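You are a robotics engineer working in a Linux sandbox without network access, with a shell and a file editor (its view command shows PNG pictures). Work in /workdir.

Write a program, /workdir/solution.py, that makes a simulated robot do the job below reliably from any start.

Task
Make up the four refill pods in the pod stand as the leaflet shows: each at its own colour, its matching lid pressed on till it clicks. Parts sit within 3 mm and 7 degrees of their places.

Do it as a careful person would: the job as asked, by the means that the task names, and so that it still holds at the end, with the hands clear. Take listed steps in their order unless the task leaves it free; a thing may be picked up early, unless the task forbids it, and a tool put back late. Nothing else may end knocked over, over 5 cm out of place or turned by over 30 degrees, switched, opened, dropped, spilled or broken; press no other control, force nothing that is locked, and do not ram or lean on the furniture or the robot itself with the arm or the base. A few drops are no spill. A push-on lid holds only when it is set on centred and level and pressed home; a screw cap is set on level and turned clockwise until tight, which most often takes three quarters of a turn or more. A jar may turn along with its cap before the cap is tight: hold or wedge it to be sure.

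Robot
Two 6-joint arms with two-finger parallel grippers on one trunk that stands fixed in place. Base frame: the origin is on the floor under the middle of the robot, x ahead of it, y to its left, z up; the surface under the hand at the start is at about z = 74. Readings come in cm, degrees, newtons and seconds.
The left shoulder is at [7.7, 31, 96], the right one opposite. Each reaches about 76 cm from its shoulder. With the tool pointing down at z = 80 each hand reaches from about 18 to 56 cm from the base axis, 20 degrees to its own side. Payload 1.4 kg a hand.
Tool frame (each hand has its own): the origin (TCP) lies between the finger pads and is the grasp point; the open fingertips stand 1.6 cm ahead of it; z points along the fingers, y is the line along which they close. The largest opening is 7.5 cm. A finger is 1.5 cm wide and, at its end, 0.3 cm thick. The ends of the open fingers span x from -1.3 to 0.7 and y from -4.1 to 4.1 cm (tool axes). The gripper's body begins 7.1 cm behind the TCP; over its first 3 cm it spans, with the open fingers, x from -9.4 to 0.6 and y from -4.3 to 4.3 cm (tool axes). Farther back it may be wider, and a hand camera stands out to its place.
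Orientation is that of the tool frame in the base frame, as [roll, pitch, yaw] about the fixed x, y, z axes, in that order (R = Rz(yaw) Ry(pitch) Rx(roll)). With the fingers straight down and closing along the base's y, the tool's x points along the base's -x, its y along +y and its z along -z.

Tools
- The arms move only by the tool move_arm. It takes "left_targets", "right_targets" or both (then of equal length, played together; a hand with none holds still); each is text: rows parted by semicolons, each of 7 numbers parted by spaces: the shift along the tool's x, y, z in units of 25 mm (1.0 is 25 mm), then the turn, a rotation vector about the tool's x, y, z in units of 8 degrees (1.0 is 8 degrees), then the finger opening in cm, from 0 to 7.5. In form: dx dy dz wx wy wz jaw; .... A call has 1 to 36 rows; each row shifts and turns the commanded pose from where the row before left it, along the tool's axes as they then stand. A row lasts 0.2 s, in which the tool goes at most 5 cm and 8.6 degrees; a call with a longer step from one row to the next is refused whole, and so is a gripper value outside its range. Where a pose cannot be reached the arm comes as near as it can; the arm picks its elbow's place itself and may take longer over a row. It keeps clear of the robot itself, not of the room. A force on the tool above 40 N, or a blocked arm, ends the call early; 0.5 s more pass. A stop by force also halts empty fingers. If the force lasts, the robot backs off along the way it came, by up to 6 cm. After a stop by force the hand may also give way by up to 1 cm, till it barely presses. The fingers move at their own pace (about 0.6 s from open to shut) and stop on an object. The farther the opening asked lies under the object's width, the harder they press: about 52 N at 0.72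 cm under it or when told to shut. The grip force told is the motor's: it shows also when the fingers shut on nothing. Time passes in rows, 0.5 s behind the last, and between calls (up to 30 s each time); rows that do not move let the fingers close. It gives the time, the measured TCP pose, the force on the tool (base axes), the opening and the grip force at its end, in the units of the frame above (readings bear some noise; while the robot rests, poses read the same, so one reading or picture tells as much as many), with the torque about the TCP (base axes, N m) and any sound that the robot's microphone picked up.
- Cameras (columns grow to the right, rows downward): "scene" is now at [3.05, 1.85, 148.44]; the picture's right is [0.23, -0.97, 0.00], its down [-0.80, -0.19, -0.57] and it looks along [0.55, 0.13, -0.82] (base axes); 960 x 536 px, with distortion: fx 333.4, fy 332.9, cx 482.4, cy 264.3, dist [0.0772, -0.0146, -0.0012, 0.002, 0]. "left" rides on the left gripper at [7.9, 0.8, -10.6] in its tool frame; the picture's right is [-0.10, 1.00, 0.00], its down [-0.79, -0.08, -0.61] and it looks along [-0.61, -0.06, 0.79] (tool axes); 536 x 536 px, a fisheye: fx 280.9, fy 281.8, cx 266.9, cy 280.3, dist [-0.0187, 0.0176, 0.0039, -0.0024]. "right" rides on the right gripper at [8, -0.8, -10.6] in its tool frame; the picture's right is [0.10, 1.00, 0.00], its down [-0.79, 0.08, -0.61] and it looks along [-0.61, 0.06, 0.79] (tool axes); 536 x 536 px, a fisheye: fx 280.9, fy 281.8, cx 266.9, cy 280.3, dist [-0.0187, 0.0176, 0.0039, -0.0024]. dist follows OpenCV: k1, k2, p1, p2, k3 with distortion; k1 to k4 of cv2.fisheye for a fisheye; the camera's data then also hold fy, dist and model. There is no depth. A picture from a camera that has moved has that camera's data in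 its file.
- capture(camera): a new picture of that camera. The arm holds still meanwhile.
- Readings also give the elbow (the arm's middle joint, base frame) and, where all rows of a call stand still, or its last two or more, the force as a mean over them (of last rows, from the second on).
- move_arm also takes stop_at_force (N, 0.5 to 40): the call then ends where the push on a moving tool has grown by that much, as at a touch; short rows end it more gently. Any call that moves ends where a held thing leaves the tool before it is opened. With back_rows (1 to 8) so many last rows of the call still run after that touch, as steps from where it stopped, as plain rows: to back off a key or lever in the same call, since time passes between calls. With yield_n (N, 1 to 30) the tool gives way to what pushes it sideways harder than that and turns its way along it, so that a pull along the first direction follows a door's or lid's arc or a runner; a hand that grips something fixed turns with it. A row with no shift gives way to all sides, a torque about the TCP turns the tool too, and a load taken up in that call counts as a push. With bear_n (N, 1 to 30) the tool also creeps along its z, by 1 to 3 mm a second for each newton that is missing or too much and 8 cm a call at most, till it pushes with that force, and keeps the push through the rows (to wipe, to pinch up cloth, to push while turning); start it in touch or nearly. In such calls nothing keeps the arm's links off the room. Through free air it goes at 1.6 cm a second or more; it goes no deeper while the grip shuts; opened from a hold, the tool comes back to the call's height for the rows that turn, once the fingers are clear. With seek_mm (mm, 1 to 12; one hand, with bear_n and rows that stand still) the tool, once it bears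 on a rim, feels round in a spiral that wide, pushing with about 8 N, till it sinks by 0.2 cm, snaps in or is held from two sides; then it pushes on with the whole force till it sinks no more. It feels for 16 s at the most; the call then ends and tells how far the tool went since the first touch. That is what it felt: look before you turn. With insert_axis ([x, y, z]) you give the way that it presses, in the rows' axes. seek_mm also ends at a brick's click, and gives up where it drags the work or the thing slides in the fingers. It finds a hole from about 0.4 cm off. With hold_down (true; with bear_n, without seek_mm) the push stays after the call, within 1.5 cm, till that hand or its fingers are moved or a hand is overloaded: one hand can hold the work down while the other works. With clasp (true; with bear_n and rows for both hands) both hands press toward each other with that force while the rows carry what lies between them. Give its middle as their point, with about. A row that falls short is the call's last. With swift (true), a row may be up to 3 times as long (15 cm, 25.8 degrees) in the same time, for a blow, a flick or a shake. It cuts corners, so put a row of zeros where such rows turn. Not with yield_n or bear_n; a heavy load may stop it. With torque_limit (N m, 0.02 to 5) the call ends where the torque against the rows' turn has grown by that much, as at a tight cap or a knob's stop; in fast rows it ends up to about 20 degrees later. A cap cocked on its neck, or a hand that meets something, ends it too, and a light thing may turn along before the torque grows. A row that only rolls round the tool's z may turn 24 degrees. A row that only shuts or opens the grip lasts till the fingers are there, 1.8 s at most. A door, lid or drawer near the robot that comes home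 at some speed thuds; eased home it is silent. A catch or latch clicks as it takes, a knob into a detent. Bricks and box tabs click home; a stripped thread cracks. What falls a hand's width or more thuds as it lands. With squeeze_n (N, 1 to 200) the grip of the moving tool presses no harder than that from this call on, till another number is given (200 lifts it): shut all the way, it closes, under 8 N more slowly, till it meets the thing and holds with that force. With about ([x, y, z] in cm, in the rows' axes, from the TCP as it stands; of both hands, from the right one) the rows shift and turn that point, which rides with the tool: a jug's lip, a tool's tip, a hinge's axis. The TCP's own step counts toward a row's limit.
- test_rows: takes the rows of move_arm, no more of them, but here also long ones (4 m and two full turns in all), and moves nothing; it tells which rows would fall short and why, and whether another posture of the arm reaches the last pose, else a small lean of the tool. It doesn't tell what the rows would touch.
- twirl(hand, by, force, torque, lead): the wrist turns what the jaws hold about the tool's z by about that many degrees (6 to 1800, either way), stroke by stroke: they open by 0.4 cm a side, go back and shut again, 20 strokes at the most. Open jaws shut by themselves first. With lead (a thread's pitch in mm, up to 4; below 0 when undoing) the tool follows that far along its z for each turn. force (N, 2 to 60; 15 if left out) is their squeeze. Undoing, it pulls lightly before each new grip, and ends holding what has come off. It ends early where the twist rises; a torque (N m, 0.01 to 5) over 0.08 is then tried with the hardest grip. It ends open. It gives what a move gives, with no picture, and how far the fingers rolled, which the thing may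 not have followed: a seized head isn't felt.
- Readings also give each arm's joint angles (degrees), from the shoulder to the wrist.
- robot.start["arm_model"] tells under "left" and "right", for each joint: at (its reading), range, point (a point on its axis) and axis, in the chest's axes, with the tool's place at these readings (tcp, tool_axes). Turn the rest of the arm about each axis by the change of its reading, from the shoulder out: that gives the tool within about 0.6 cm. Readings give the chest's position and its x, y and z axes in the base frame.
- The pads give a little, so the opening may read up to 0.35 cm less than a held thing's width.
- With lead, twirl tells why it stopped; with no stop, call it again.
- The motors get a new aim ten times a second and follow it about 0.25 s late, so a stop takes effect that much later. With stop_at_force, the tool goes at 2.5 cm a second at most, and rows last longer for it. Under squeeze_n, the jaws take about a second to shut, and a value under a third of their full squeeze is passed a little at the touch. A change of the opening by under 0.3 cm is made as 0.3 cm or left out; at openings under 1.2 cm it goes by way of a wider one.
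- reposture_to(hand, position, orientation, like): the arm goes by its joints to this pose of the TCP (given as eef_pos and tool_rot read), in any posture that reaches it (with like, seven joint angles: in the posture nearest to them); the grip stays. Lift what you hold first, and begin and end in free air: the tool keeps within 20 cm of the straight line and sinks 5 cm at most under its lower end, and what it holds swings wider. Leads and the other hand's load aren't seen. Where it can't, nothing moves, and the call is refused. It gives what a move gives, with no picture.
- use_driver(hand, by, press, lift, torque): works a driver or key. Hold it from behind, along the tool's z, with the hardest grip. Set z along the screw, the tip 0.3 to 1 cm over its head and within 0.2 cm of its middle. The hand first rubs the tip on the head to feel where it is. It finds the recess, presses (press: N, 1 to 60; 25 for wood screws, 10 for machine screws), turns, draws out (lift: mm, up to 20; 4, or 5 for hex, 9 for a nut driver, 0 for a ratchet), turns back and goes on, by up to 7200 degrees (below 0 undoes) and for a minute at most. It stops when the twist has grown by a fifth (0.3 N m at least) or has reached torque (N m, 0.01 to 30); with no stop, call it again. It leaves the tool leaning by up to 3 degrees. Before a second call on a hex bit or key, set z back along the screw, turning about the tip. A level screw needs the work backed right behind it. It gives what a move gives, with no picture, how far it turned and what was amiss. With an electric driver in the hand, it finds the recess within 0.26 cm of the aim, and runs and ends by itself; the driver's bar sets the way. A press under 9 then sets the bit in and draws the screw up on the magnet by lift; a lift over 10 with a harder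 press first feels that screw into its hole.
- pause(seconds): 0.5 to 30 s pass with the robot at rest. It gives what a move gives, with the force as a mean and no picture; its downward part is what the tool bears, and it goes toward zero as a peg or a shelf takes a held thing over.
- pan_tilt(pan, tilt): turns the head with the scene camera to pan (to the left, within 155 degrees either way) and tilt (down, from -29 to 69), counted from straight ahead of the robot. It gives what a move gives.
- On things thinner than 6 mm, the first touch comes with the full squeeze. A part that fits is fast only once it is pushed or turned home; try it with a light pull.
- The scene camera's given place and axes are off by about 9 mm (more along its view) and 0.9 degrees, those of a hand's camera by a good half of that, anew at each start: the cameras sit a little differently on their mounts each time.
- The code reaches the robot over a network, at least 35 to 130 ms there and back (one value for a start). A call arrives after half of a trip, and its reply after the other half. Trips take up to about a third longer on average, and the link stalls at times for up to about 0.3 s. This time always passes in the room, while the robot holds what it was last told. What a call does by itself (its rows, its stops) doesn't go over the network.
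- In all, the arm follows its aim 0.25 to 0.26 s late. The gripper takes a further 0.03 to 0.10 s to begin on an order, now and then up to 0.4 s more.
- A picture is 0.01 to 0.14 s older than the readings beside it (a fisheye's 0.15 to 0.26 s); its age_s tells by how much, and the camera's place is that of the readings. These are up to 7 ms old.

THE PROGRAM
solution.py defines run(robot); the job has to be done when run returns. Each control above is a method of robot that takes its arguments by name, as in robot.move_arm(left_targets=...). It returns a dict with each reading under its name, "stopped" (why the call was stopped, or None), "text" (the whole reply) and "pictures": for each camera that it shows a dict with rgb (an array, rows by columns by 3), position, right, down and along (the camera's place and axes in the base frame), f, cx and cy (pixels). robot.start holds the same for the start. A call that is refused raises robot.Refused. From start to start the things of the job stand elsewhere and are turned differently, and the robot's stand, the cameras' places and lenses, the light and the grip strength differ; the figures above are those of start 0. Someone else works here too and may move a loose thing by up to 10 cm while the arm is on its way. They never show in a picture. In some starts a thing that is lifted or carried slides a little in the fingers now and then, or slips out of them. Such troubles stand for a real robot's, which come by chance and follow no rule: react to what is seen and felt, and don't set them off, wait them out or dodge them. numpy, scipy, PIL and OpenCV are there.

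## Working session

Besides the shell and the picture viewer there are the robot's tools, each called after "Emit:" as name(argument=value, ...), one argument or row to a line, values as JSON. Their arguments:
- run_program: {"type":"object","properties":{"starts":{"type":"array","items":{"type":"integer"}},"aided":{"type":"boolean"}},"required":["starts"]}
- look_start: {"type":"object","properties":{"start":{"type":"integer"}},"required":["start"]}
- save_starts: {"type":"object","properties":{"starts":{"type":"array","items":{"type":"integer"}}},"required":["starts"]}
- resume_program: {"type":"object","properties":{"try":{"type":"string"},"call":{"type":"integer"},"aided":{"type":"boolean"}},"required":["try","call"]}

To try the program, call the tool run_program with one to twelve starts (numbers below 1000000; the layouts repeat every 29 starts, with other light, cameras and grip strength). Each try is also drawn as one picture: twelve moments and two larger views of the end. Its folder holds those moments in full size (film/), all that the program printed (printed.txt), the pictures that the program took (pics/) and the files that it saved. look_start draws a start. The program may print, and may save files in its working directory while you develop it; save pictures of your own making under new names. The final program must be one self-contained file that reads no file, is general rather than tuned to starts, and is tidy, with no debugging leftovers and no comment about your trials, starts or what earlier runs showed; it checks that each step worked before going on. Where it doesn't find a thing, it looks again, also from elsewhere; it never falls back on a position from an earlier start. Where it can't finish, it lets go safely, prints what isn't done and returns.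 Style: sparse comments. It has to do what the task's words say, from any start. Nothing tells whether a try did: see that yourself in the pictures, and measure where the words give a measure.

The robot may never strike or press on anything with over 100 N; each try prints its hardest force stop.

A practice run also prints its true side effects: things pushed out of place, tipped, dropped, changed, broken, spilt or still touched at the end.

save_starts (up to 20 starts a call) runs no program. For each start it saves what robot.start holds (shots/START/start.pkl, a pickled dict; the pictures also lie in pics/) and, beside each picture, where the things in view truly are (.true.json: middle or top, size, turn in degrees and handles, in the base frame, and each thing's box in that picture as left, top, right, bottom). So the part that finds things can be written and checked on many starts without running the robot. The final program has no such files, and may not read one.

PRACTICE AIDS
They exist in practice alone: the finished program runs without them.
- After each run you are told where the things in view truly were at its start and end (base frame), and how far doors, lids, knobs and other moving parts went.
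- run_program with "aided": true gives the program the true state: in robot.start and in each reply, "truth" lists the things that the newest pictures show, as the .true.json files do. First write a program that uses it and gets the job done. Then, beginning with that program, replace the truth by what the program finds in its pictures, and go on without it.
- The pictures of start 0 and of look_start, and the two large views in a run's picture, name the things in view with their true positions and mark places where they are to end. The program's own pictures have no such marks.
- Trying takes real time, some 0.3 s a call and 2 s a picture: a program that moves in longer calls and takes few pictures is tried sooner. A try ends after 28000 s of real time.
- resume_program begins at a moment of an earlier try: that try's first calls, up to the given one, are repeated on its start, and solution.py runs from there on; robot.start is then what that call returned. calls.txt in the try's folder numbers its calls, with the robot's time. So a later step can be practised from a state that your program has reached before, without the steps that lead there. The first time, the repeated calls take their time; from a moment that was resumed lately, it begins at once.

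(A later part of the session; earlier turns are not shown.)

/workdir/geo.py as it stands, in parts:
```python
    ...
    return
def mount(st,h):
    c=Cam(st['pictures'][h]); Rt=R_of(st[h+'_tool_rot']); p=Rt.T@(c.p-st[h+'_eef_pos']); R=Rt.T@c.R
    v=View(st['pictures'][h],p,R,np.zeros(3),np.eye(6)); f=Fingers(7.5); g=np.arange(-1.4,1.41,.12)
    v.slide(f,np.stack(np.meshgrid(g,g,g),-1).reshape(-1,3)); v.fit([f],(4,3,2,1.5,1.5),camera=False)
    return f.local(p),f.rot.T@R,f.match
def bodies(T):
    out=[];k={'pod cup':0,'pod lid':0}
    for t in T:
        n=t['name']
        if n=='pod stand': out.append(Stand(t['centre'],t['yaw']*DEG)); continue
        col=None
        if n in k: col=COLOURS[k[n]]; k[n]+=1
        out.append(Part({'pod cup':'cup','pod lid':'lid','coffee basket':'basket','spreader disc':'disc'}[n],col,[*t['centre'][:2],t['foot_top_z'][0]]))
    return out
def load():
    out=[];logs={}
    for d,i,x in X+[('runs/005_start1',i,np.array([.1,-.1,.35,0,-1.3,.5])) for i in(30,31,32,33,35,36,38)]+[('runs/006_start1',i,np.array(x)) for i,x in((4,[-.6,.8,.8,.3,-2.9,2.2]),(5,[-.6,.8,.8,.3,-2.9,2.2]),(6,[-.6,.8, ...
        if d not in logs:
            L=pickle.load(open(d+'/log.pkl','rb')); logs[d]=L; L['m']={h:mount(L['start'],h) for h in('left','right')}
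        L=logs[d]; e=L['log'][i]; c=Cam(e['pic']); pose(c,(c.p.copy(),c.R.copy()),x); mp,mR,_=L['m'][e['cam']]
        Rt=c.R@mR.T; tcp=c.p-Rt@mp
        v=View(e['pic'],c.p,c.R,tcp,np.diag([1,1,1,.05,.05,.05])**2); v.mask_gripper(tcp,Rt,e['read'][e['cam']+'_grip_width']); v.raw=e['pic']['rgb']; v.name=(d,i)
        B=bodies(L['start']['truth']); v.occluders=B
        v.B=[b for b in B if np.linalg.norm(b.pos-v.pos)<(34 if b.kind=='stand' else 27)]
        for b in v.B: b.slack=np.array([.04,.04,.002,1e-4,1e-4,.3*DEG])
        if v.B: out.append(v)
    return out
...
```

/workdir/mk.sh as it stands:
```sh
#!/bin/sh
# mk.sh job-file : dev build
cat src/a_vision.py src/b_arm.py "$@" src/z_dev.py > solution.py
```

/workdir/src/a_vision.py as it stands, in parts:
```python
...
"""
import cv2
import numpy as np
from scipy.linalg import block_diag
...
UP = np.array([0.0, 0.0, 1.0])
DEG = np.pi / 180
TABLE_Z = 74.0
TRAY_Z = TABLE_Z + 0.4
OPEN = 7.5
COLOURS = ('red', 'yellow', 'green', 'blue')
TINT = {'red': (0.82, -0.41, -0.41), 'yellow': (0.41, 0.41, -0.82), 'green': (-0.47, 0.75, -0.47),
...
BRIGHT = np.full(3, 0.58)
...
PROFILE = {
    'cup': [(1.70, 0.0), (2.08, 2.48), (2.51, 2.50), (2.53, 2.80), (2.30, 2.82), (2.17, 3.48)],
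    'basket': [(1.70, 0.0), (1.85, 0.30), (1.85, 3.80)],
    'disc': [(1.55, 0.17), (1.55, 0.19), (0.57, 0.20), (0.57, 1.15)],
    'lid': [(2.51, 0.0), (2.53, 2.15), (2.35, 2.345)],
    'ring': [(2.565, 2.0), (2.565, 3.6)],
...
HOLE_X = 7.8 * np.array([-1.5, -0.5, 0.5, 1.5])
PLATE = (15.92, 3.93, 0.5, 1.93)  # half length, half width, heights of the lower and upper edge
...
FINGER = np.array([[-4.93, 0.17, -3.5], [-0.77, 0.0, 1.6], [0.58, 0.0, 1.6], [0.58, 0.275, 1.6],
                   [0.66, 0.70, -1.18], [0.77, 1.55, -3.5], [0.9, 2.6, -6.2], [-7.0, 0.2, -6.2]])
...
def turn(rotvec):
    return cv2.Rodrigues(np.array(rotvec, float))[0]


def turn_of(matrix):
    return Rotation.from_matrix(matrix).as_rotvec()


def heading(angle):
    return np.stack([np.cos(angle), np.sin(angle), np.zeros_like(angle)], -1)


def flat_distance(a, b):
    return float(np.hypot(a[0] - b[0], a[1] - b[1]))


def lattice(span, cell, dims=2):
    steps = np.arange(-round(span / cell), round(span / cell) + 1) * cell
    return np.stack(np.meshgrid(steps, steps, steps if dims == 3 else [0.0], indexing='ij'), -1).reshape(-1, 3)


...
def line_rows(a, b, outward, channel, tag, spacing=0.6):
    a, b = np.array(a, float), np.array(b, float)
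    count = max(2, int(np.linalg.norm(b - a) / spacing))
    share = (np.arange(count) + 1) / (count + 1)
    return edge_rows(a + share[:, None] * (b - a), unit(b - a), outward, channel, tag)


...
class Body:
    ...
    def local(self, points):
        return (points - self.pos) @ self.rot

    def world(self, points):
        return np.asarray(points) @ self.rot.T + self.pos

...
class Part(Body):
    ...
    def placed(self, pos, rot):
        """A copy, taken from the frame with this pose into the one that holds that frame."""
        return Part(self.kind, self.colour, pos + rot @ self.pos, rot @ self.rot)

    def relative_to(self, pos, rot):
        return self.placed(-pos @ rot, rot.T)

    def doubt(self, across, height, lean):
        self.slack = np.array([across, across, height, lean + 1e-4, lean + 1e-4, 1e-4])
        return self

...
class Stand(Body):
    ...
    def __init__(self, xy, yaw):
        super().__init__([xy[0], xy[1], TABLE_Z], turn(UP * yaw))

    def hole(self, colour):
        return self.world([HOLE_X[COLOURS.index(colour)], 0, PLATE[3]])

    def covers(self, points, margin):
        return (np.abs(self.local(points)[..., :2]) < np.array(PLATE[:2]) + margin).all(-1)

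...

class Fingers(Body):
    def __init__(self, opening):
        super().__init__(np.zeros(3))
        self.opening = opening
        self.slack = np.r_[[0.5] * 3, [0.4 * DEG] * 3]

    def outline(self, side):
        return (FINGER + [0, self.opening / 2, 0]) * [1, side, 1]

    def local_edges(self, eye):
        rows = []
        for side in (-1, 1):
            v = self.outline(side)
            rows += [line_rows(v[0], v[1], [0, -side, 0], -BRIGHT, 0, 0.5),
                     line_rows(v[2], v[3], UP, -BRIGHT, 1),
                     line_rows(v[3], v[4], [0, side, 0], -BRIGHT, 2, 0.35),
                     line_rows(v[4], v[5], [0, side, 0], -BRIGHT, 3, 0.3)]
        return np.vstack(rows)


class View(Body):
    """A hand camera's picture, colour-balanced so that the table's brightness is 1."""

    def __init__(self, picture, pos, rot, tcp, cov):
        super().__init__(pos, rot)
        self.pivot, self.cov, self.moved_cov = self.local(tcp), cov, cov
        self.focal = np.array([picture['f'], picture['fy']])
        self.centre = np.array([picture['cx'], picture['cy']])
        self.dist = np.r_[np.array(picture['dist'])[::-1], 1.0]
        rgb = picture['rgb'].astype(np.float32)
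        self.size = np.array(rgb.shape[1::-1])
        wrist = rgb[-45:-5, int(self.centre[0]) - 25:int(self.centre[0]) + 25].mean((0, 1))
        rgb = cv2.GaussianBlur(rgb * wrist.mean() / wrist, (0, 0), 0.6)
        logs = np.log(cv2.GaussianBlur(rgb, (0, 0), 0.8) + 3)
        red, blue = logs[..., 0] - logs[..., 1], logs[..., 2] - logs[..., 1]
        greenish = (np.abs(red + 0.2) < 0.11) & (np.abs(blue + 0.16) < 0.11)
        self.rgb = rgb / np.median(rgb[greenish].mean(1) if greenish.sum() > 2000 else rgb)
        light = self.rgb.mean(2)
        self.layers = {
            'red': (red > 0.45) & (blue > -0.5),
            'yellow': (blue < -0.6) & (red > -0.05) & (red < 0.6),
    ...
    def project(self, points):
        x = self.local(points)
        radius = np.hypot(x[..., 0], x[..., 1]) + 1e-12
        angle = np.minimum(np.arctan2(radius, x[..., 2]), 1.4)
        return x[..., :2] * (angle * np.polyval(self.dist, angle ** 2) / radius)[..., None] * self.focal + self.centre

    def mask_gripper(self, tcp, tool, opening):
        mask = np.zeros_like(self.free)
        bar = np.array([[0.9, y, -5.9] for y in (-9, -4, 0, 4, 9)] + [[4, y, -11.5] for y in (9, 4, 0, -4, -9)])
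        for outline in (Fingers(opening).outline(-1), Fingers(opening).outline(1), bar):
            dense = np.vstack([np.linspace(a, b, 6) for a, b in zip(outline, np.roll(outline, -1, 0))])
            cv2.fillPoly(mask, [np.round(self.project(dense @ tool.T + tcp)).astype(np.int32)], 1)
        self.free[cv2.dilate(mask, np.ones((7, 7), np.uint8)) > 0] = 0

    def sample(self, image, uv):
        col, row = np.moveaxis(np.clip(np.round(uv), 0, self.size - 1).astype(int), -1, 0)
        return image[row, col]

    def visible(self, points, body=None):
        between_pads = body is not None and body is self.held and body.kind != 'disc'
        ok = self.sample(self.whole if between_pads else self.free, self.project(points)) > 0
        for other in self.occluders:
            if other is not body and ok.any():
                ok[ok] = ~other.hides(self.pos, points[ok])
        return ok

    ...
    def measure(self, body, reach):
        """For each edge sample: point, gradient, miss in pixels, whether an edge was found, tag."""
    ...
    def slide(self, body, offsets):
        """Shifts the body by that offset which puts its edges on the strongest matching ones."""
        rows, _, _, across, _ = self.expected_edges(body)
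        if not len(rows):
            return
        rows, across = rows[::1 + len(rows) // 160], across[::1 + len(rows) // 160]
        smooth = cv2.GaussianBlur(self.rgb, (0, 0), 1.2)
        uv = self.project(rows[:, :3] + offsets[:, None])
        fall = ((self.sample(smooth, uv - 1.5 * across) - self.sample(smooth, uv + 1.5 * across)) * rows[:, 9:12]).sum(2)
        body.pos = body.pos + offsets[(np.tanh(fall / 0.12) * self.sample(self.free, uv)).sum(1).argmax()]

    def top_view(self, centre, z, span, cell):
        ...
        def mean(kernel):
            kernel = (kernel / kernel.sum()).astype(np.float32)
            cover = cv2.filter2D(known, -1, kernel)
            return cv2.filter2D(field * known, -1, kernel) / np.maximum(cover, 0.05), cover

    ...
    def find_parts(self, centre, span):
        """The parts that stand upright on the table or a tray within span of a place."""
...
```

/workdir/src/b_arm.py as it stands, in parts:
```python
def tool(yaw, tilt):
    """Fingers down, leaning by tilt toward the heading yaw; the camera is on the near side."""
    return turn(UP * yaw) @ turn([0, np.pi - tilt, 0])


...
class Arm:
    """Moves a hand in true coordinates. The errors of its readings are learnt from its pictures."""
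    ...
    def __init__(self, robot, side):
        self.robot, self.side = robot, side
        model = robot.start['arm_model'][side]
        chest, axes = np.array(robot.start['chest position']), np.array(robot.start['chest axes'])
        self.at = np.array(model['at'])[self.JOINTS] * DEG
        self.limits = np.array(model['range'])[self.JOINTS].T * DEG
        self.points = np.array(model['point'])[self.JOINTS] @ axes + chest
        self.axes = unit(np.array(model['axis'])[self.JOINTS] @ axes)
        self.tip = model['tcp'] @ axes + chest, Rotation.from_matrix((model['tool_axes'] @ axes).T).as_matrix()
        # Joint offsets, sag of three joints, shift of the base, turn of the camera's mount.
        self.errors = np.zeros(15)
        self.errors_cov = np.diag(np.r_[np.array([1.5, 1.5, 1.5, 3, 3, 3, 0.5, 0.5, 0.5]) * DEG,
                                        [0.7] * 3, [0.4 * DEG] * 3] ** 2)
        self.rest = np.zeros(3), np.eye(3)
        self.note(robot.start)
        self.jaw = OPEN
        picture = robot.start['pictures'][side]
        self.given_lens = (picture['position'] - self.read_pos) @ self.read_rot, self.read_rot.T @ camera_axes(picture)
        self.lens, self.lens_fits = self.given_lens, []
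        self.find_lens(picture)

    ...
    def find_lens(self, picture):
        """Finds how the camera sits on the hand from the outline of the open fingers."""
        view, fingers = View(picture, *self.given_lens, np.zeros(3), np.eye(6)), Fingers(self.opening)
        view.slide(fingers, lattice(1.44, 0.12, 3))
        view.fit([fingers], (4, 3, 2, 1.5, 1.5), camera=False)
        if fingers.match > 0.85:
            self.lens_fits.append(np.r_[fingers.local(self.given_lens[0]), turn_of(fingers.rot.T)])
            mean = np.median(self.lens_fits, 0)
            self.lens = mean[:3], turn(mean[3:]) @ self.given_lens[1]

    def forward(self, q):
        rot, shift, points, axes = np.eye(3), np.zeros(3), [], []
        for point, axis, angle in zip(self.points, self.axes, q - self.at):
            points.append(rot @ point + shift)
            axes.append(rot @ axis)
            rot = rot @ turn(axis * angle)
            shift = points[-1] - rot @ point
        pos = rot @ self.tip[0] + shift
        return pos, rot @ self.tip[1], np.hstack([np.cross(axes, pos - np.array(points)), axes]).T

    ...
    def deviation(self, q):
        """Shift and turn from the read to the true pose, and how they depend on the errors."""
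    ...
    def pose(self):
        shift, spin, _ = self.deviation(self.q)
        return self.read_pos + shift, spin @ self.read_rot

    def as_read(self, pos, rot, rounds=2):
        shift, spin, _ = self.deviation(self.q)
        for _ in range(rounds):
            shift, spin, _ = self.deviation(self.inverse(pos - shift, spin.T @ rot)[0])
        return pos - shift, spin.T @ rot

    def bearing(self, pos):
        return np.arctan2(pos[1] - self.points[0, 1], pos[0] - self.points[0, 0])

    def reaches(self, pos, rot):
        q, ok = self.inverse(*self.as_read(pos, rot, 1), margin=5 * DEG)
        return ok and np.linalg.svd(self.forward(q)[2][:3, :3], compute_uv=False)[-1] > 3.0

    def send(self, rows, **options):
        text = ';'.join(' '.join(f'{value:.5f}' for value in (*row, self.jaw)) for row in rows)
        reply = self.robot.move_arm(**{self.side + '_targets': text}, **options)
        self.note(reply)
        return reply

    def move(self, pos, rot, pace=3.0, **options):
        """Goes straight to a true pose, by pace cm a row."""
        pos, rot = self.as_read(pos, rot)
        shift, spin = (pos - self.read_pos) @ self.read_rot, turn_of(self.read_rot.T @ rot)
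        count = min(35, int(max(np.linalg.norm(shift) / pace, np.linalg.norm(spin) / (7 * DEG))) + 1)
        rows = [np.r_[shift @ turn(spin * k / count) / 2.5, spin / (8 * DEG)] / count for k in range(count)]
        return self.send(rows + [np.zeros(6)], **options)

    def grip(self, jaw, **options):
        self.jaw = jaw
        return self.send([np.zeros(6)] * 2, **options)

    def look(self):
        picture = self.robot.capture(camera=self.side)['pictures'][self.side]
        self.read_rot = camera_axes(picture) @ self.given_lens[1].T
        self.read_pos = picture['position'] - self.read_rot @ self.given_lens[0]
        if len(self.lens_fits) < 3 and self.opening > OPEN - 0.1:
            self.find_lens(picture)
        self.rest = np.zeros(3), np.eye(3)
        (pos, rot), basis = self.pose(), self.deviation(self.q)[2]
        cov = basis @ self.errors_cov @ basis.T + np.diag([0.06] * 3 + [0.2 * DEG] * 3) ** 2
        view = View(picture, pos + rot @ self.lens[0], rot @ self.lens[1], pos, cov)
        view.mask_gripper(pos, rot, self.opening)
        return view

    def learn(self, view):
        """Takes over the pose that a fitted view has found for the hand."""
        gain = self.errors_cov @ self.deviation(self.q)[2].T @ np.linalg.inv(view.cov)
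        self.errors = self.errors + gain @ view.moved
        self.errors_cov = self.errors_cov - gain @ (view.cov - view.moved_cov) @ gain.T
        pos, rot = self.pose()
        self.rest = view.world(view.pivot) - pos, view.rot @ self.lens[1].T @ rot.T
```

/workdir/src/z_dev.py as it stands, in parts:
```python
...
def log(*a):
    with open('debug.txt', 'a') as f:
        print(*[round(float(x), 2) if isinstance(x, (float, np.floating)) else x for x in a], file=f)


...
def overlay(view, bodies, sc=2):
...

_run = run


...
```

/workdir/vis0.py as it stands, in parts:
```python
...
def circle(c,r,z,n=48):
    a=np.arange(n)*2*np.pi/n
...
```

```bash
cd /workdir; cat > tmp/wb.py <<'E'
import sys; sys.path.insert(0,'.')
from geo import *
for v in load()[::3]+load()[-6:]:
    L=np.log(cv2.GaussianBlur(v.rgb,(0,0),1)+.02); c=np.dstack([L[...,0]-L[...,1],L[...,2]-L[...,1]]); l=v.rgb.mean(2)
    P=c[(v.free>0)&(l>.4)][::7]; m=np.array([-.2,-.16])
    for k in range(5): m=P[np.linalg.norm(P-m,axis=1)<.13].mean(0)
    out=[]
    for b in v.B:
        if b.kind in('basket','lid'):
            uv=v.project(b.world(lattice(.8,.25)+UP*b.height)); 
            if v.sample(v.free,uv).all(): out.append(f'{b}:{np.median(v.sample(c,uv),0).round(2)} {np.median(v.sample(l,uv)):.2f}')
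    print(v.name[0][5:],v.name[1],m.round(2),*out[:4])
E
python3 tmp/wb.py
```

```text
005_start1 4 [-0.17 -0.1 ] basket:[ 0.17 -0.05] 0.42
005_start1 7 [-0.1  -0.05] basket:[0.21 0.02] 0.52 basket:[0.1  0.05] 0.51 basket:[0.19 0.03] 0.44
005_start1 10 [-0.14 -0.04] basket:[0.18 0.01] 0.47
005_start1 14 [-0.18 -0.11]
005_start1 17 [-0.16 -0.08] yellow lid:[ 0.2 -0.9] 1.14
005_start1 20 [-0.17 -0.12]
005_start1 34 [-0.16 -0.12] red lid:[ 1.   -0.05] 0.69 yellow lid:[ 0.17 -0.8 ] 1.29 green lid:[-0.57 -0.39] 0.82
005_start7 5 [-0.19 -0.12] basket:[ 0.15 -0.05] 0.44 basket:[ 0.15 -0.05] 0.40 basket:[ 0.13 -0.05] 0.37
005_start7 8 [-0.18 -0.08] basket:[ 0.13 -0.01] 0.34 basket:[0.12 0.  ] 0.39
005_start7 12 [-0.2 -0.1]
005_start7 15 [-0.19 -0.1 ]
005_start7 18 [-0.19 -0.06]
005_start1 30 [-0.18 -0.12] red lid:[ 0.95 -0.05] 0.72 green lid:[-0.6  -0.41] 0.73
005_start1 33 [-0.14 -0.06] green lid:[-0.64 -0.37] 0.79
005_start1 38 [-0.18 -0.09] green lid:[-0.56 -0.36] 0.77
006_start1 6 [-0.21 -0.24] basket:[0.15 0.08] 2.26 basket:[0.23 0.07] 2.10 basket:[0.1 0.1] 2.75
006_start1 9 [-0.12 -0.03] yellow lid:[ 0.22 -0.59] 1.40 green lid:[-0.53 -0.3 ] 1.08
006_start1 4 [-0.22 -0.22] basket:[0.08 0.09] 6.29 basket:[0.12 0.08] 4.23
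006_start1 5 [-0.2  -0.21] basket:[0.2  0.07] 0.96 basket:[0.22 0.06] 0.87 basket:[0.1  0.07] 0.90
006_start1 6 [-0.21 -0.24] basket:[0.15 0.08] 2.26 basket:[0.23 0.07] 2.10 basket:[0.1 0.1] 2.75
006_start1 7 [-0.11 -0.02]
006_start1 8 [-0.14 -0.02] yellow lid:[ 0.2  -0.52] 3.13 green lid:[-0.39 -0.25] 1.88
006_start1 9 [-0.12 -0.03] yellow lid:[ 0.22 -0.59] 1.40 green lid:[-0.53 -0.3 ] 1.08
```

```bash
cd /workdir; python3 - <<'E'
s=open('src/a_vision.py').read()
a=s.index('class Fingers'); b=s.index('    def sample(')
s=s[:a]+'''class Fingers(Body):
    kind = 'fingers'

    def __init__(self, tcp, tool, opening):
        super().__init__(tcp, tool)
        self.opening = opening
        self.slack = np.r_[[0.5] * 3, [0.4 * DEG] * 3]

    def outline(self, side):
        return (FINGER + [0, self.opening / 2, 0]) * [1, side, 1]

    def local_edges(self, eye):
        rows = []
        for side in (-1, 1):
            v = self.outline(side)
            rows += [line_rows(v[0], v[1], [0, -side, 0], -BRIGHT, 0, 0.5),
                     line_rows(v[2], v[3], UP, -BRIGHT, 1),
                     line_rows(v[3], v[4], [0, side, 0], -BRIGHT, 2, 0.35),
                     line_rows(v[4], v[5], [0, side, 0], -BRIGHT, 3, 0.3)]
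        return np.vstack(rows)


class View(Body):
    """A hand camera's picture, balanced on the table's colour so that the table's brightness is 1."""

    def __init__(self, picture, lens, fingers, cov, tone):
        super().__init__(fingers.world(lens[0]), fingers.rot @ lens[1])
        self.pivot, self.cov, self.moved_cov = self.local(fingers.pos), cov, cov
        self.focal = np.array([picture['f'], picture['fy']])
        self.centre = np.array([picture['cx'], picture['cy']])
        self.dist = np.r_[np.array(picture['dist'])[::-1], 1.0]
        self.size = np.array(picture['rgb'].shape[1::-1])
        self.occluders, self.held = [], None
        self.whole = np.zeros(self.size[::-1], np.uint8)
        cv2.circle(self.whole, tuple(self.centre.astype(int)), int(1.08 * self.focal[0]), 1, -1)
        self.whole[:4] = self.whole[-4:] = self.whole[:, :4] = self.whole[:, -4:] = 0
        self.free = self.whole * (self.gripper_mask(fingers) == 0)
        rgb = cv2.GaussianBlur(picture['rgb'].astype(np.float32), (0, 0), 0.6)
        smooth = cv2.GaussianBlur(rgb, (0, 0), 0.8)
        self.tone = self.table_tone(smooth, tone)
        gain = (TABLE_RGB / self.tone).astype(np.float32)
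        self.rgb, logs = rgb * gain, np.log(smooth * gain + 0.03)
        red, blue, light = logs[..., 0] - logs[..., 1], logs[..., 2] - logs[..., 1], self.rgb.mean(2)
        self.layers = {
            'red': (red > 0.45) & (blue > -0.5),
            'yellow': (blue < -0.45) & (red > -0.05) & (red < 0.6),
            'green': (red < -0.36) & (blue < -0.2),
            'blue': (blue > 0.3) & (red < 0),
            'table': (np.abs(red + 0.18) < 0.1) & (np.abs(blue + 0.11) < 0.1) & (light > 0.4),
            'dark': (light < 0.68) & (red > -0.12) & (red < 0.4) & (np.abs(blue) < 0.3),
            'white': np.clip((blue + 0.25) / 0.1, 0.6, 4) * ((light > 0.55) & (np.abs(red) < 0.3) & (np.abs(blue) < 0.3)),
        }

    def project(self, points):
        x = self.local(points)
        radius = np.hypot(x[..., 0], x[..., 1]) + 1e-12
        angle = np.minimum(np.arctan2(radius, x[..., 2]), 1.4)
        return x[..., :2] * (angle * np.polyval(self.dist, angle ** 2) / radius)[..., None] * self.focal + self.centre

    def gripper_mask(self, fingers):
        mask = np.zeros_like(self.whole)
        bar = np.array([[0.9, y, -5.9] for y in (-9, -4, 0, 4, 9)] + [[4, y, -11.5] for y in (9, 4, 0, -4, -9)])
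        for outline in (fingers.outline(-1), fingers.outline(1), bar):
            dense = np.vstack([np.linspace(a, b, 6) for a, b in zip(outline, np.roll(outline, -1, 0))])
            cv2.fillPoly(mask, [np.round(self.project(fingers.world(dense))).astype(np.int32)], 1)
        return cv2.dilate(mask, np.ones((7, 7), np.uint8))

    def table_tone(self, rgb, tone):
        """The table's colour in this picture, sought near the one it last had."""
        points = lattice(34, 0.5) + [self.pos[0], self.pos[1], TABLE_Z]
        points = points[on_table(points)]
        samples = self.sample(rgb, self.project(points[self.visible(points)])) + 1
        tone = np.median(samples, 0) if tone is None else tone
        for _ in range(3):
            alike = np.log(samples / tone).std(1) < 0.045
            if alike.sum() > 100:
                tone = np.median(samples[alike], 0)
        return tone

'''+s[b:]
s=s.replace("between_pads = body is not None and body is self.held and body.kind != 'disc'","between_pads = body is not None and (body.kind == 'fingers' or body is self.held and body.kind != 'disc')")
s=s.replace("sum(2)\n        body.pos = body.pos + offsets[(np.tanh(fall / 0.12) * self.sample(self.free, uv)).sum(1).argmax()]","sum(2)\n        body.pos = body.pos + offsets[(np.tanh(fall / 0.12) * self.sample(self.sight(body), uv)).sum(1).argmax()]")
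s=s.replace('''    def visible(self, points, body=None):
        between_pads = body is not None and (body.kind == 'fingers' or body is self.held and body.kind != 'disc')
        ok = self.sample(self.whole if between_pads else self.free, self.project(points)) > 0
''','''    def sight(self, body):
        """The pixels where a body can show: the fingers hide neither themselves nor a wide held part."""
        unmasked = body is not None and (body.kind == 'fingers' or body is self.held and body.kind != 'disc')
        return self.whole if unmasked else self.free

    def visible(self, points, body=None):
        ok = self.sample(self.sight(body), self.project(points)) > 0
''')
s=s.replace("OPEN = 7.5\n","TABLE_AREA = np.array([[22.0, -48.0], [66.0, 72.0]])\nTABLE_RGB = np.array([0.917, 1.098, 0.984])\nOPEN = 7.5\n")
s=s.replace('''def lattice(''','''def on_table(points):
    return ((points[..., :2] > TABLE_AREA[0]) & (points[..., :2] < TABLE_AREA[1])).all(-1)


def lattice(''')
open('src/a_vision.py','w').write(s)

s=open('src/b_arm.py').read()
s=s.replace('''        self.lens, self.lens_fits = self.given_lens, []
''','''        self.lens, self.lens_fits, self.tone = self.given_lens, [], None
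''')
a=s.index('        view, fingers = View('); b=s.index('    def forward')
s=s[:a]+'''        fingers = Fingers(self.read_pos, self.read_rot, self.opening)
        view = View(picture, self.given_lens, fingers, np.eye(6), self.tone)
        view.slide(fingers, lattice(1.44, 0.12, 3))
        view.fit([fingers], (4, 3, 2, 1.5, 1.5), camera=False)
        self.tone = view.tone
        if fingers.match > 0.85:
            self.lens_fits.append(np.r_[fingers.local(view.pos), turn_of(fingers.rot.T @ self.read_rot)])
            mean = np.median(self.lens_fits, 0)
            self.lens = mean[:3], turn(mean[3:]) @ self.given_lens[1]

'''+s[b:]
s=s.replace('''        (pos, rot), basis = self.pose(), self.deviation(self.q)[2]
''','''        basis = self.deviation(self.q)[2]
''').replace('''        view = View(picture, pos + rot @ self.lens[0], rot @ self.lens[1], pos, cov)
        view.mask_gripper(pos, rot, self.opening)
''','''        view = View(picture, self.lens, Fingers(*self.pose(), self.opening), cov, self.tone)
        self.tone = view.tone
''')
a=s.index('    def move('); b=s.index('    def grip(')
s=s[:a]+'''    def move(self, *poses, pace=3.0, **options):
        """Goes in straight lines through true poses, by pace cm a row; no rotation given, none is made."""
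        rows, last_pos, last_rot = [], self.read_pos, self.read_rot
        for pos, rot in poses:
            pos, rot = (pos - self.deviation(self.q)[0], last_rot) if rot is None else self.as_read(pos, rot)
            shift, spin = (pos - last_pos) @ last_rot, turn_of(last_rot.T @ rot)
            count = int(max(np.linalg.norm(shift) / pace, np.linalg.norm(spin) / (7 * DEG))) + 1
            rows += [np.r_[shift @ turn(spin * k / count) / 2.5, spin / (8 * DEG)] / count for k in range(count)]
            last_pos, last_rot = pos, rot
        rows.append(np.zeros(6))
        for first in range(0, len(rows), 36):
            reply = self.send(rows[first:first + 36], **options)
            if reply['stopped']:
                break
        return reply

'''+s[b:]
open('src/b_arm.py','w').write(s)

s=open('geo.py').read()
a=s.index('def mount'); b=s.index('def bodies')
s=s[:a]+'''exec(open('src/b_arm.py').read())
class Rb: pass
def mount(st,h):
    r=Rb(); r.start=st; a=Arm(r,h); return a.lens[0],a.lens[1],a.tone
'''+s[b:]
s=s.replace("mp,mR,_=L","mp,mR,tone=L").replace("v=View(e['pic'],c.p,c.R,tcp,np.diag([1,1,1,.05,.05,.05])**2); v.mask_gripper(tcp,Rt,e['read'][e['cam']+'_grip_width']);","v=View(e['pic'],(mp,mR),Fingers(tcp,Rt,e['read'][e['cam']+'_grip_width']),np.diag([1,1,1,.05,.05,.05])**2,tone);")
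open('geo.py','w').write(s)
E
python3 tmp/wb.py | tail -9; cat > tmp/lens.py <<'E'
import sys; sys.path.insert(0,'.')
from geo import *
of=View.fit; M=[]
def fit(self,b,*a,**k): of(self,b,*a,**k); M.append(round(b[0].match,2))
View.fit=fit
for s in range(29):
    st=pickle.load(open(f'shots/{s}/start.pkl','rb'))
    for h in('left','right'): mount(st,h)
print(*M[::2]); print(*M[1::2])
E
python3 tmp/lens.py;  python3 tmp/det.py | sed 's/runs\///'
```

```text
005_start1 38 [-0.17 -0.1 ] green lid:[-0.55 -0.37] 0.78
006_start1 6 [-0.17 -0.1 ] basket:[ 0.06 -0.01] 0.47 basket:[ 0.14 -0.02] 0.43 basket:[0.02 0.01] 0.57
006_start1 9 [-0.18 -0.1 ] yellow lid:[ 0.16 -0.65] 1.11 green lid:[-0.59 -0.37] 0.86
006_start1 4 [-0.17 -0.1 ] basket:[ 0.01 -0.01] 0.58 basket:[ 0.05 -0.03] 0.39
006_start1 5 [-0.16 -0.1 ] basket:[ 0.11 -0.02] 0.43 basket:[ 0.13 -0.03] 0.39 basket:[ 0.02 -0.02] 0.40
006_start1 6 [-0.17 -0.1 ] basket:[ 0.06 -0.01] 0.47 basket:[ 0.14 -0.02] 0.43 basket:[0.02 0.01] 0.57
006_start1 7 [-0.19 -0.11]
006_start1 8 [-0.19 -0.1 ] yellow lid:[ 0.15 -0.59] 1.13 green lid:[-0.44 -0.32] 0.68
006_start1 9 [-0.18 -0.1 ] yellow lid:[ 0.16 -0.65] 1.11 green lid:[-0.59 -0.37] 0.86
0.9 0.73 0.79 0.77 0.87 0.9 0.81 0.84 0.84 0.95 0.9 0.97 0.92 0.85 0.77 0.92 0.84 0.92 0.97 0.81 0.9 0.97 0.94 0.9 0.84 0.79 0.97 0.89 0.92
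0.95 0.95 0.82 0.97 0.98 0.85 0.97 1.0 0.95 0.98 0.94 0.89 0.89 0.98 0.97 0.89 0.87 0.92 0.87 0.97 1.0 0.9 0.97 1.0 0.98 1.0 1.0 0.97 0.84
false ('005_start1', 19) basket [53.083 38.682 74.364] 0.8421052631578947 33.18992721728671
95.95428109169006
('basket', 'recall', True) 46 1.0  
('basket', False, np.False_) 1 [0.842 0.842 0.842 0.842 0.842]  
('basket', True, np.False_) 39 [0.927 0.97  1.    1.    1.   ] [ 0.131  0.064 -0.061] [0.194 0.142 0.128]
('basket', True, np.True_) 23 [0.829 0.912 1.    1.    1.   ] [-0.008  0.008  0.034] [0.064 0.043 0.085]
('cup', 'recall', True) 43 1.0  
('cup', True, np.False_) 40 [0.717 0.769 0.861 0.971 1.   ] [ 0.074  0.061 -0.02 ] [0.125 0.105 0.065]
('cup', True, np.True_) 25 [0.744 0.77  0.863 0.972 1.   ] [ 0.006  0.003 -0.007] [0.014 0.011 0.014]
('disc', 'recall', True) 31 1.0  
('disc', True, np.False_) 18 [0.755 0.773 0.889 0.947 1.   ] [ 0.11  -0.003 -0.145] [0.11  0.142 0.11 ]
('disc', True, np.True_) 24 [0.786 0.895 0.957 1.    1.   ] [0.012 0.005 0.008] [0.055 0.04  0.073]
('lid', 'recall', True) 22 1.0  
('lid', True, np.False_) 17 [0.716 0.791 0.987 1.    1.   ] [ 0.004 -0.058 -0.02 ] [0.039 0.134 0.079]
('lid', True, np.True_) 15 [0.667 0.744 0.855 0.988 1.   ] [-0.004 -0.007  0.006] [0.014 0.018 0.026]
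```

```bash
cd /workdir; python3 - <<'E'
s=open('src/b_arm.py').read()
s=s.replace("if fingers.match > 0.85:","if fingers.match > 0.72:").replace("len(self.lens_fits) < 3","len(self.lens_fits) < 5")
s=s.replace("        self.jaw = OPEN\n","        self.jaw, self.held = OPEN, None\n")
open('src/b_arm.py','w').write(s)
s=open('src/a_vision.py').read()
s=s.replace('''        super().__init__([xy[0], xy[1], TABLE_Z], turn(UP * yaw))
''','''        super().__init__([xy[0], xy[1], TABLE_Z], turn(UP * yaw))

    def yaw(self):
        return np.arctan2(self.rot[1, 0], self.rot[0, 0])
''')
s=s.replace("import cv2\n","from copy import copy\n\nimport cv2\n")
s+='''
    def match_stand(self, guess, coarse):
        """The stand fitted from a guess, and a copy of this view with the camera's pose set right by it."""
        stand, view = Stand(guess.pos, guess.yaw()), copy(self)
        view.occluders = [stand] + [other for other in self.occluders if other.kind != 'stand']
        view.slide(stand, lattice(2.0, 0.15) if coarse else lattice(0.8, 0.1))
        view.fit([stand], (12, 9, 7, 5, 4, 3, 2, 1.5, 1.5) if coarse else (4, 2.5, 1.5, 1.5))
        _, _, miss, found, tags = view.measure(stand, 1.5)
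        labels = (tags >= 10) & (tags < 20)
        stand.match = min(stand.match, np.sum((found & (np.abs(miss) < 0.9))[labels]) / max(labels.sum(), 25))
        return stand, view
'''
open('src/a_vision.py','w').write(s)
E
cat > src/c_job.py <<'E'


GRIP = np.array([-0.1, 0.0, 1.15])  # the point between the pads that a held part's axis runs through
WIDTH = {'cup': 5.05, 'basket': 3.7, 'disc': 1.14, 'lid': 5.05}
TIP_HEIGHT = {'cup': 2.05, 'basket': 2.9, 'disc': 0.35, 'lid': 1.2}  # of the fingertips above the part's foot
SEAT_Z = {'cup': 76.0, 'basket': 76.4, 'disc': 79.7, 'lid': 78.8}
ENTRY_Z = {'cup': 77.6, 'basket': 79.5, 'disc': 80.2, 'lid': 80.9}
RELEASE_Z = {'cup': 75.9, 'basket': 76.8, 'disc': 79.8, 'lid': 79.3}
SQUEEZE = 15
PARK = {'left': np.array([29.0, 42.0, 95.0]), 'right': np.array([29.0, -30.0, 95.0])}


class Trouble(Exception):
    """A step did not work; the hand is clear and the step may be tried afresh."""


def grasp_pose(kind, foot, yaw, tilt):
    rot = tool(yaw, tilt)
    return foot + UP * (TIP_HEIGHT[kind] + 0.45 * np.cos(tilt) + 0.68 * np.sin(tilt)) - rot @ GRIP, rot


def raised(pose, height):
    return pose[0] + UP * height, pose[1]


def clearance(pose, opening, things):
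    """The least gap between a hand, with its camera, and the things."""
    fingers = Fingers(*pose, opening)
    outlines = [fingers.outline(side)[[7, 0, 1, 2, 3, 4, 5]] for side in (-1, 1)]
    points = np.vstack([np.linspace(a, b, 5) for outline in outlines for a, b in zip(outline, outline[1:])])
    points = fingers.world(np.vstack([points, [8.2, 0, -11.0]]))
    room = np.r_[np.zeros(len(points) - 1), 2.6]
    return min([np.min(thing.gap(points) - room) for thing in things], default=9.0)


class Job:
    def __init__(self, robot):
        self.robot = robot
        self.arms = [Arm(robot, 'left'), Arm(robot, 'right')]
        self.active = None
        self.stand = None
        self.loose = []
        self.pods = {colour: [] for colour in COLOURS}  # seated parts, in the stand's frame

    # Seeing

    def seated(self, colour):
        return [part.placed(self.stand.pos, self.stand.rot) for part in self.pods[colour]]

    def things(self):
        stand = [self.stand] + [part for colour in COLOURS for part in self.seated(colour)] if self.stand else []
        return stand + self.loose

    def look(self, arm):
        view = arm.look()
        view.occluders = self.things()
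        if arm.held:
            view.held = arm.held.placed(*arm.pose())
            view.occluders.append(view.held)
        return view

    def see_parts(self, arm, centre, span):
        """Looks at the loose parts around a place and returns those that it finds."""
        view = self.look(arm)
        found = view.find_parts(centre, span)
        if found:
            view.occluders = [thing for thing in view.occluders if thing not in self.loose] + found
            view.fit(found, (2.5, 1.5, 1.5))
            found = [part for part in found if part.match > 0.6]
            arm.learn(view)
        self.loose = found + [old for old in self.loose if not any(
            flat_distance(old.pos, new.pos) < 3 or new.colour and str(new) == str(old) for new in found)]
        trace('parts', arm, view, found)
        return found

    def see_stand(self, arm):
        """Looks at the stand and returns the view, or None where the stand isn't found."""
        view = self.look(arm)
        stand, fitted = view.match_stand(self.stand, False) if self.stand else (None, None)
        if stand is None or stand.match < 0.55:
            view.occluders = [view.held] if view.held else []
            place, yaw = view.find_stand(arm.pose()[0], 22)
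            stand, fitted = max((view.match_stand(Stand(place, yaw + half), True) for half in (0, np.pi)),
                                key=lambda pair: pair[0].match)
        trace('stand', arm, fitted, [stand])
        if stand.match < 0.55:
            return None
        self.stand = stand
        arm.learn(fitted)
        fitted.occluders = self.things()
        if arm.held:
            fitted.held = arm.held.placed(*arm.pose())
            fitted.occluders.append(fitted.held)
        return fitted

    def survey(self, arm, x, y):
        place = np.array([x, y, 94.0])
        self.use(arm)
        self.travel(arm, (place, tool(arm.bearing(place), 12 * DEG)))
        return place + 3 * heading(arm.bearing(place))

    def find_stand(self):
        arm = self.arms[0]
        for x, y in ((41, 14), (36, 26), (36, 0), (46, 14), (30, 14)):
            self.survey(arm, x, y)
            if self.see_stand(arm):
                return
        raise Trouble('the stand is not to be seen')

    def find(self, kind, colour):
        """The known loose parts of a kind; where there are none, it looks all over the table."""
        left, right = self.arms
        spots = [(left, 44, 48), (right, 44, -19)]
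        if kind in ('disc', 'lid'):
            spots.reverse()
        spots += [(left, 42, 24), (left, 38, 4), (right, 42, -4), (right, 44, -34), (left, 40, 60),
                  (right, 30, -20), (left, 30, 20), (left, 30, 48)]
        while True:
            known = [part for part in self.loose if part.kind == kind and part.colour in (None, colour)]
            if known or not spots:
                return known
            arm, x, y = spots.pop(0)
            self.see_parts(arm, self.survey(arm, x, y), 20)

    # Moving

    def use(self, arm):
        if self.active not in (None, arm):
            self.park(self.active)
        self.active = arm

    def park(self, arm):
        self.travel(arm, (PARK[arm.side], tool(0, 0)))

    def travel(self, arm, goal):
        """Goes to a pose by a way that is clear of everything on the table."""
        start = arm.pose()
        hang = start[0][2] - arm.held.placed(*start).pos[2] if arm.held else 1.8
        way = np.linspace(start[0], goal[0], 20) * [1, 1, 0]
        level = hang + 1.0 + max([TRAY_Z + 3.8] + [part.pos[2] + part.height for part in self.things()
                                                   if part.kind != 'stand' and part.gap(way).min() < 12])
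        poses = []
        if flat_distance(start[0], goal[0]) > 1.5:
            poses = [raised(pose, level - pose[0][2]) for pose in (start, goal) if pose[0][2] < level - 0.3]
        arm.move(*poses, goal)
        if np.linalg.norm(arm.pose()[0] - goal[0]) > 1.0:
            raise Trouble(f'the {arm.side} hand did not get to its place')

    def settle(self, arm, pos, within):
        for _ in range(5):
            miss = pos - arm.pose()[0]
            if np.hypot(*miss[:2]) < within and abs(miss[2]) < 2.5 * within:
                break
            arm.move((pos, None), pace=1.0)
        trace('settle', arm, pos)

    # Planning

    def best_yaw(self, arm, kind, foot, tilt):
        """The cost and the heading of the best grasp of a part at this place, or None."""
        others = [thing for thing in self.things() if thing.kind == 'stand' or flat_distance(thing.pos, foot) > 1.5]
        near = flat_distance(foot, arm.points[0]) < 45
        options = []
        for swing in (0, -15, 15, -30, 30, -45, 45, -60, 60, -80, 80)[:11 if near or tilt < 25 * DEG else 7]:
            yaw = arm.bearing(foot) + swing * DEG
            gap = clearance(grasp_pose(kind, foot, yaw, tilt), WIDTH[kind] + 1.4, others)
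            options.append((abs(swing) / 60 + 6 * max(0.0, 0.9 - gap), yaw))
        for cost, yaw in sorted(options):
            pose = grasp_pose(kind, foot, yaw, tilt)
            if arm.reaches(*raised(pose, max(3.0, 86.0 - pose[0][2]))) and arm.reaches(*pose):
                return cost, yaw
        return None

    def plan(self, arm, part, foot):
        """The tilt and the heading with which the arm can take a part and set it down at a place."""
        reach = max(flat_distance(place, arm.points[0]) for place in (part.pos, foot))
        plans = []
        for tilt in np.arange(8, 45, 4) * DEG:
            if reach > 48 + 27 * np.sin(tilt) or len(plans) == 2:
                continue
            take = self.best_yaw(arm, part.kind, part.pos, tilt)
            put = take and self.best_yaw(arm, part.kind, foot, tilt)
            if put:
                plans.append((take[0] + put[0] + tilt / (12 * DEG), tilt, take[1]))
        return min(plans)[1:] if plans else None

    def free_spots(self):
        """Places on the bare table that both arms reach, the handiest first."""
        spots = lattice(20, 2.0) + [36, 0, TABLE_Z]
        spots = spots[(spots[:, 0] > 27) & np.all([thing.gap(spots) > 6 for thing in self.things()], 0)]
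        return sorted(spots, key=lambda spot: max(flat_distance(spot, arm.points[0]) for arm in self.arms) - 0.9 * spot[0])

    # Handling

    def take(self, arm, part, tilt, yaw):
        kind = part.kind
        self.use(arm)
        arm.jaw = WIDTH[kind] + 1.4
        lift = part.height - TIP_HEIGHT[kind] + 2.0
        for _ in range(3):
            self.travel(arm, raised(grasp_pose(kind, part.pos, yaw, tilt), lift))
            self.loose.remove(part)
            expected, found = part.pos, self.see_parts(arm, part.pos, 12)
            part = next((new for new in found if str(new) == str(part) and flat_distance(new.pos, expected) < 2.5), None)
            if part is None:
                raise Trouble('the part has left its place')
            pose = grasp_pose(kind, part.pos, yaw, tilt)
            if flat_distance(part.pos, expected) < 1.0 and np.linalg.norm(turn_of(pose[1] @ arm.pose()[1].T)) < 2 * DEG:
                break
        arm.move(raised(pose, lift - 1.5), raised(pose, 0.5), pace=1.0)
        arm.move((pose[0], None), pace=1.0)
        self.settle(arm, pose[0], 0.12 if kind != 'disc' else 0.06)
        reply = arm.grip(0.0, squeeze_n=SQUEEZE)
        trace('grip', arm, reply)
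        if abs(arm.opening - WIDTH[kind] + 0.1) > 0.4:
            arm.grip(WIDTH[kind] + 1.4)
            arm.move(raised(pose, lift))
            raise Trouble('the grasp missed')
        self.loose.remove(part)
        arm.held = part.relative_to(*arm.pose())
        arm.held.pos[1] -= (arm.held.pos + arm.held.rot[:, 2] * TIP_HEIGHT[kind])[1]

    def carrying(self, arm, foot, yaw):
        """The hand's pose that has its part upright with its foot at a place."""
        axis = arm.held.rot[:, 2]
        rot = tool(yaw, np.arctan2(-axis[0], -axis[2]))
        rot = turn(np.cross(rot @ axis, UP)) @ rot
        return foot - rot @ arm.held.pos, rot

    def see_held(self, arm, view):
        part = view.held.doubt(0.25, 0.25, 2 * DEG)
        view.slide(part, lattice(0.4, 0.1, 3))
        view.fit([part], (3, 2, 1.5, 1.5), camera=False)
        trace('held', arm, view, [part])
        if part.match > 0.5:
            arm.held = part.relative_to(*arm.pose())

    def seat(self, kind, colour):
        below = self.seated(colour)
        centre = below[-1 if kind == 'disc' else 0] if below else None
        place = centre.world(UP * centre.height) if below else self.stand.hole(colour)
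        return np.array([place[0], place[1], SEAT_Z[kind]])

    def see_pod(self, view, colour, extra=()):
        parts = [part.doubt(0.1, 0.05, DEG) for part in self.seated(colour)]
        view.occluders = [thing for thing in view.occluders if thing is view.held or thing.kind == 'stand'
                          or flat_distance(thing.pos, self.stand.hole(colour)) > 2] + parts + list(extra)
        view.fit(parts + list(extra), (3, 2, 1.5, 1.5), camera=False)
        trace('pod', None, view, parts + list(extra))
        self.pods[colour] = [(part if part.match > 0.5 else old).relative_to(self.stand.pos, self.stand.rot)
                             for part, old in zip(parts, self.seated(colour))]

    def insert(self, arm, colour, tilt):
        kind = arm.held.kind

        def at(z):
            return self.carrying(arm, self.seat(kind, colour) * [1, 1, 0] + UP * z, yaw)

        yaw = self.best_yaw(arm, kind, self.seat(kind, colour), tilt)[1]
        for _ in range(3):
            self.travel(arm, at(ENTRY_Z[kind] + 1.0))
            view = self.see_stand(arm)
            if view is None:
                raise Trouble('the stand has left its place')
            self.see_held(arm, view)
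            if self.pods[colour]:
                self.see_pod(view, colour)
            goal, now = at(ENTRY_Z[kind] + 1.0), arm.pose()
            if np.linalg.norm(goal[0] - now[0]) < 0.8 and np.linalg.norm(turn_of(goal[1] @ now[1].T)) < 3 * DEG:
                break
        entry = at(ENTRY_Z[kind] + 0.2)
        arm.move(entry, pace=1.0)
        self.settle(arm, entry[0], 0.1 if kind == 'cup' else 0.05)
        down = at(RELEASE_Z[kind])
        if entry[0][2] - down[0][2] > 1.2:
            arm.move((down[0] + 0.5 * UP, None), pace=0.6)
            trace('settle', arm, down[0] + 0.5 * UP)
        arm.move((down[0], None), pace=0.6)
        trace('settle', arm, down[0])
        part, arm.held = arm.held, None
        arm.grip(WIDTH[kind] + (0.7 if kind == 'disc' else 1.2))
        arm.move((down[0] + 3.5 * UP, None), pace=1.5)
        view = self.see_stand(arm)
        part = Part(kind, part.colour, self.seat(kind, colour)).doubt(0.2, 0.4, 3 * DEG)
        view.slide(part, lattice(0.5, 0.1, 3))
        self.see_pod(view, colour, [part])
        self.pods[colour].append(part.relative_to(self.stand.pos, self.stand.rot))

    def set_down(self, arm, spot, tilt):
        kind = arm.held.kind
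        pose = self.carrying(arm, spot, self.best_yaw(arm, kind, spot, tilt)[1])
        self.travel(arm, raised(pose, 1.0))
        arm.move((pose[0] - 0.1 * UP, None), pace=0.5)
        trace('settle', arm, pose[0])
        part, arm.held = arm.held, None
        arm.grip(WIDTH[kind] + 1.2)
        self.loose.append(Part(kind, part.colour, spot))
        arm.move((pose[0] + 3 * UP, None), pace=1.5)

    def fill(self, kind, colour):
        """Brings one part to its pod, by way of a free spot on the table where one arm can't do it alone."""
        parts = self.find(kind, colour)
        if not parts:
            raise Trouble(f'no {kind} is to be seen')
        seat = self.seat(kind, colour)
        for arm in self.arms:
            for part in sorted(parts, key=lambda part: -flat_distance(part.pos, arm.points[0])):
                plan = self.plan(arm, part, seat)
                if plan:
                    trace('plan', arm, part, colour, plan)
                    self.take(arm, part, *plan)
                    self.insert(arm, colour, plan[0])
                    return
        part = min(parts, key=lambda part: flat_distance(part.pos, seat))
        arm = min(self.arms, key=lambda arm: flat_distance(part.pos, arm.points[0]))
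        for spot in self.free_spots()[:10]:
            plan = self.plan(arm, part, spot)
            if plan:
                trace('plan', arm, part, spot, plan)
                self.take(arm, part, *plan)
                self.set_down(arm, spot, plan[0])
                return
        raise Trouble(f'the {part} is out of reach')

    def work(self):
        self.find_stand()
        for step, kind in enumerate(('cup', 'basket', 'disc', 'lid')):
            for colour in sorted(COLOURS, key=lambda c: -flat_distance(self.stand.hole(c), self.arms[0].points[0]))[:LIMIT]:
                for _ in range(4):
                    if len(self.pods[colour]) == step:
                        try:
                            self.fill(kind, colour)
                        except Trouble as trouble:
                            print(f'{colour} {kind}: {trouble}')
                            trace('trouble', None, trouble)
        self.park(self.active)


LIMIT = 2


def run(robot):
    Job(robot).work()
E
python3 - <<'E'
s=open('/workdir/src/a_vision.py').read()
s=s.replace('''    def doubt(self''','''    def gap(self, points):
        x = self.local(points)
        return np.maximum(np.hypot(x[:, 0], x[:, 1]) - self.radius, x[:, 2] - self.height)

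    def doubt(self''')
s=s.replace('''    def covers(self''','''    def gap(self, points):
        x = self.local(points)
        plate = np.max(np.c_[np.abs(x[:, :2]), x[:, 2]] - [PLATE[0], PLATE[1], PLATE[3]], 1)
        radius, top = PROFILE['ring'][1]
        rings = np.hypot(np.abs(x[:, :1] - HOLE_X).min(1), x[:, 1]) - radius
        return np.minimum(plate, np.maximum(rings, x[:, 2] - top))

    def covers(self''')
open('/workdir/src/a_vision.py','w').write(s)
s=open('/workdir/src/z_dev.py').read()
s=s.replace('''_run = run
''','''NAMES = {'cup': 'pod cup', 'lid': 'pod lid', 'basket': 'coffee basket', 'disc': 'spreader disc', 'stand': 'pod stand'}


def true_of(b):
    T = [t for t in (REC.truth or []) if t['name'] == NAMES[b.kind]]
    if not T:
        return ''
    t = min(T, key=lambda t: flat_distance(t['centre'], b.pos))
    return 'TRUE %s %s tilt %s' % (t['centre'][:2], t['foot_top_z'], t['tilt']) + (' yaw %s' % t['yaw'] if b.kind == 'stand' else '')


def trace(what, arm, *a):
    n = '#%d' % REC.n
    if what in ('parts', 'stand', 'held', 'pod'):
        view, bodies = a
        if what == 'parts':
            log(n, what, arm.side, 'moved', view.moved[:3], view.moved[3:] / DEG, '|', '; '.join('%s %.1f %.1f %.2f m%.2f' % (b, *b.pos, b.match) for b in bodies))
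        elif what == 'stand':
            b = bodies[0]
            log(n, what, b.pos, b.yaw() / DEG, 'm', b.match, b.seen, 'moved', view.moved[:3], view.moved[3:] / DEG)
        else:
            for b in bodies:
                log(n, what, str(b), b.pos, 'lean', b.rot[:2, 2] / DEG, 'm', b.match, b.seen, 'moved', b.moved[:3], true_of(b))
        key = REC.n
        if getattr(REC, 'key', None) != key:
            REC.key, REC.bodies = key, []
        REC.bodies += bodies
        cv2.imwrite('v%03d.jpg' % key, overlay(view, REC.bodies)[:760], [cv2.IMWRITE_JPEG_QUALITY, 85])
    elif what == 'settle':
        log(n, what, arm.pose()[0] - a[0], 'F', arm.force, 'w', arm.opening)
    elif what == 'grip':
        log(n, what, arm.opening, a[0][arm.side + '_finger_force'])
    elif what == 'plan':
        log('\\n' + n, 'PLAN', arm.side, str(a[0]), a[0].pos, '->', a[1], 'tilt', a[2][0] / DEG, 'swing', (a[2][1] - arm.bearing(a[0].pos)) / DEG, 't', REC.rec[-1][2].get('time'))
    else:
        log(n, what.upper(), *a)


_run = run
''')
open('/workdir/src/z_dev.py','w').write(s)
E
cat > replay.py <<'E'
"""replay.py RUN [upto]: runs the current solution.py against the recorded replies; output in tmp/rp."""
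import sys,os,pickle,cv2,shutil,glob
d=os.path.abspath(glob.glob('runs/'+sys.argv[1]+'*')[0]); upto=int(sys.argv[2]) if len(sys.argv)>2 else 10**9
L=pickle.load(open(d+'/rec.pkl','rb')); src=open('solution.py').read()
class End(BaseException): pass
class Rob:
    Refused=type('Refused',(Exception,),{}); start=L['start']; n=0
    def __getattr__(s,name):
        def call(**k):
            if s.n>=min(upto,len(L['rec'])) or L['rec'][s.n][0]!=name: print('replay ends at',s.n+1,name); raise End
            r=dict(L['rec'][s.n][2]); s.n+=1
            if r.get('pictures'): r['pictures']={c:dict(p,rgb=cv2.imread(f'{d}/pics/{s.n:03d}_{c}.png')[...,::-1].copy()) for c,p in r['pictures'].items()}
            return r
        return call
shutil.rmtree('tmp/rp',ignore_errors=True); os.makedirs('tmp/rp'); os.chdir('tmp/rp')
G={}; exec(compile(src,'/workdir/solution.py','exec'),G)
try: G['run'](Rob())
except End: pass
E
./mk.sh src/c_job.py; python3 - <<'E'
import pickle,time,os
os.chdir('/workdir/tmp')
exec(open('/workdir/solution.py').read())
class R: pass
r=R(); r.start=pickle.load(open('/workdir/shots/3/start.pkl','rb')); J=Job(r)
J.stand=Stand([47.6,14.9],-9*DEG); print(J.free_spots()[:3])
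t=time.time()
for p,q in (((59.8,41.3),(47,15)),((55.1,63.6),(47,15)),((55.1,63.6),(30,10)),((57,67),(33,20)),((48,-7),(47,15)),((40,40),(47,15))):
    pl=J.plan(J.arms[0],Part('basket',None,[*p,74.4]),np.array([*q,76.4])); print(p,q,pl and np.degrees(pl),time.time()-t)
E
```

```text
[array([56.,  0., 74.]), array([54.,  0., 74.]), array([52.,  0., 74.])]
(59.8, 41.3) (47, 15) [20.   11.88] 0.3430454730987549
(55.1, 63.6) (47, 15) [28.   34.39] 0.4108304977416992
(55.1, 63.6) (30, 10) [28.   34.39] 0.4822216033935547
(57, 67) (33, 20) [36.   35.97] 0.5561413764953613
(48, -7) (47, 15) [ 20.   -41.36] 0.635807991027832
(40, 40) (47, 15) [ 8.   16.42] 0.7055895328521729
```

```bash
cd /workdir; python3 - <<'E'
s=open('src/c_job.py').read()
s=s.replace("for arm in self.arms) - 0.9 * spot[0])","for arm in self.arms) + abs(spot[0] - 33))")
open('src/c_job.py','w').write(s)
E
./mk.sh src/c_job.py
```

```text
(no output)
```

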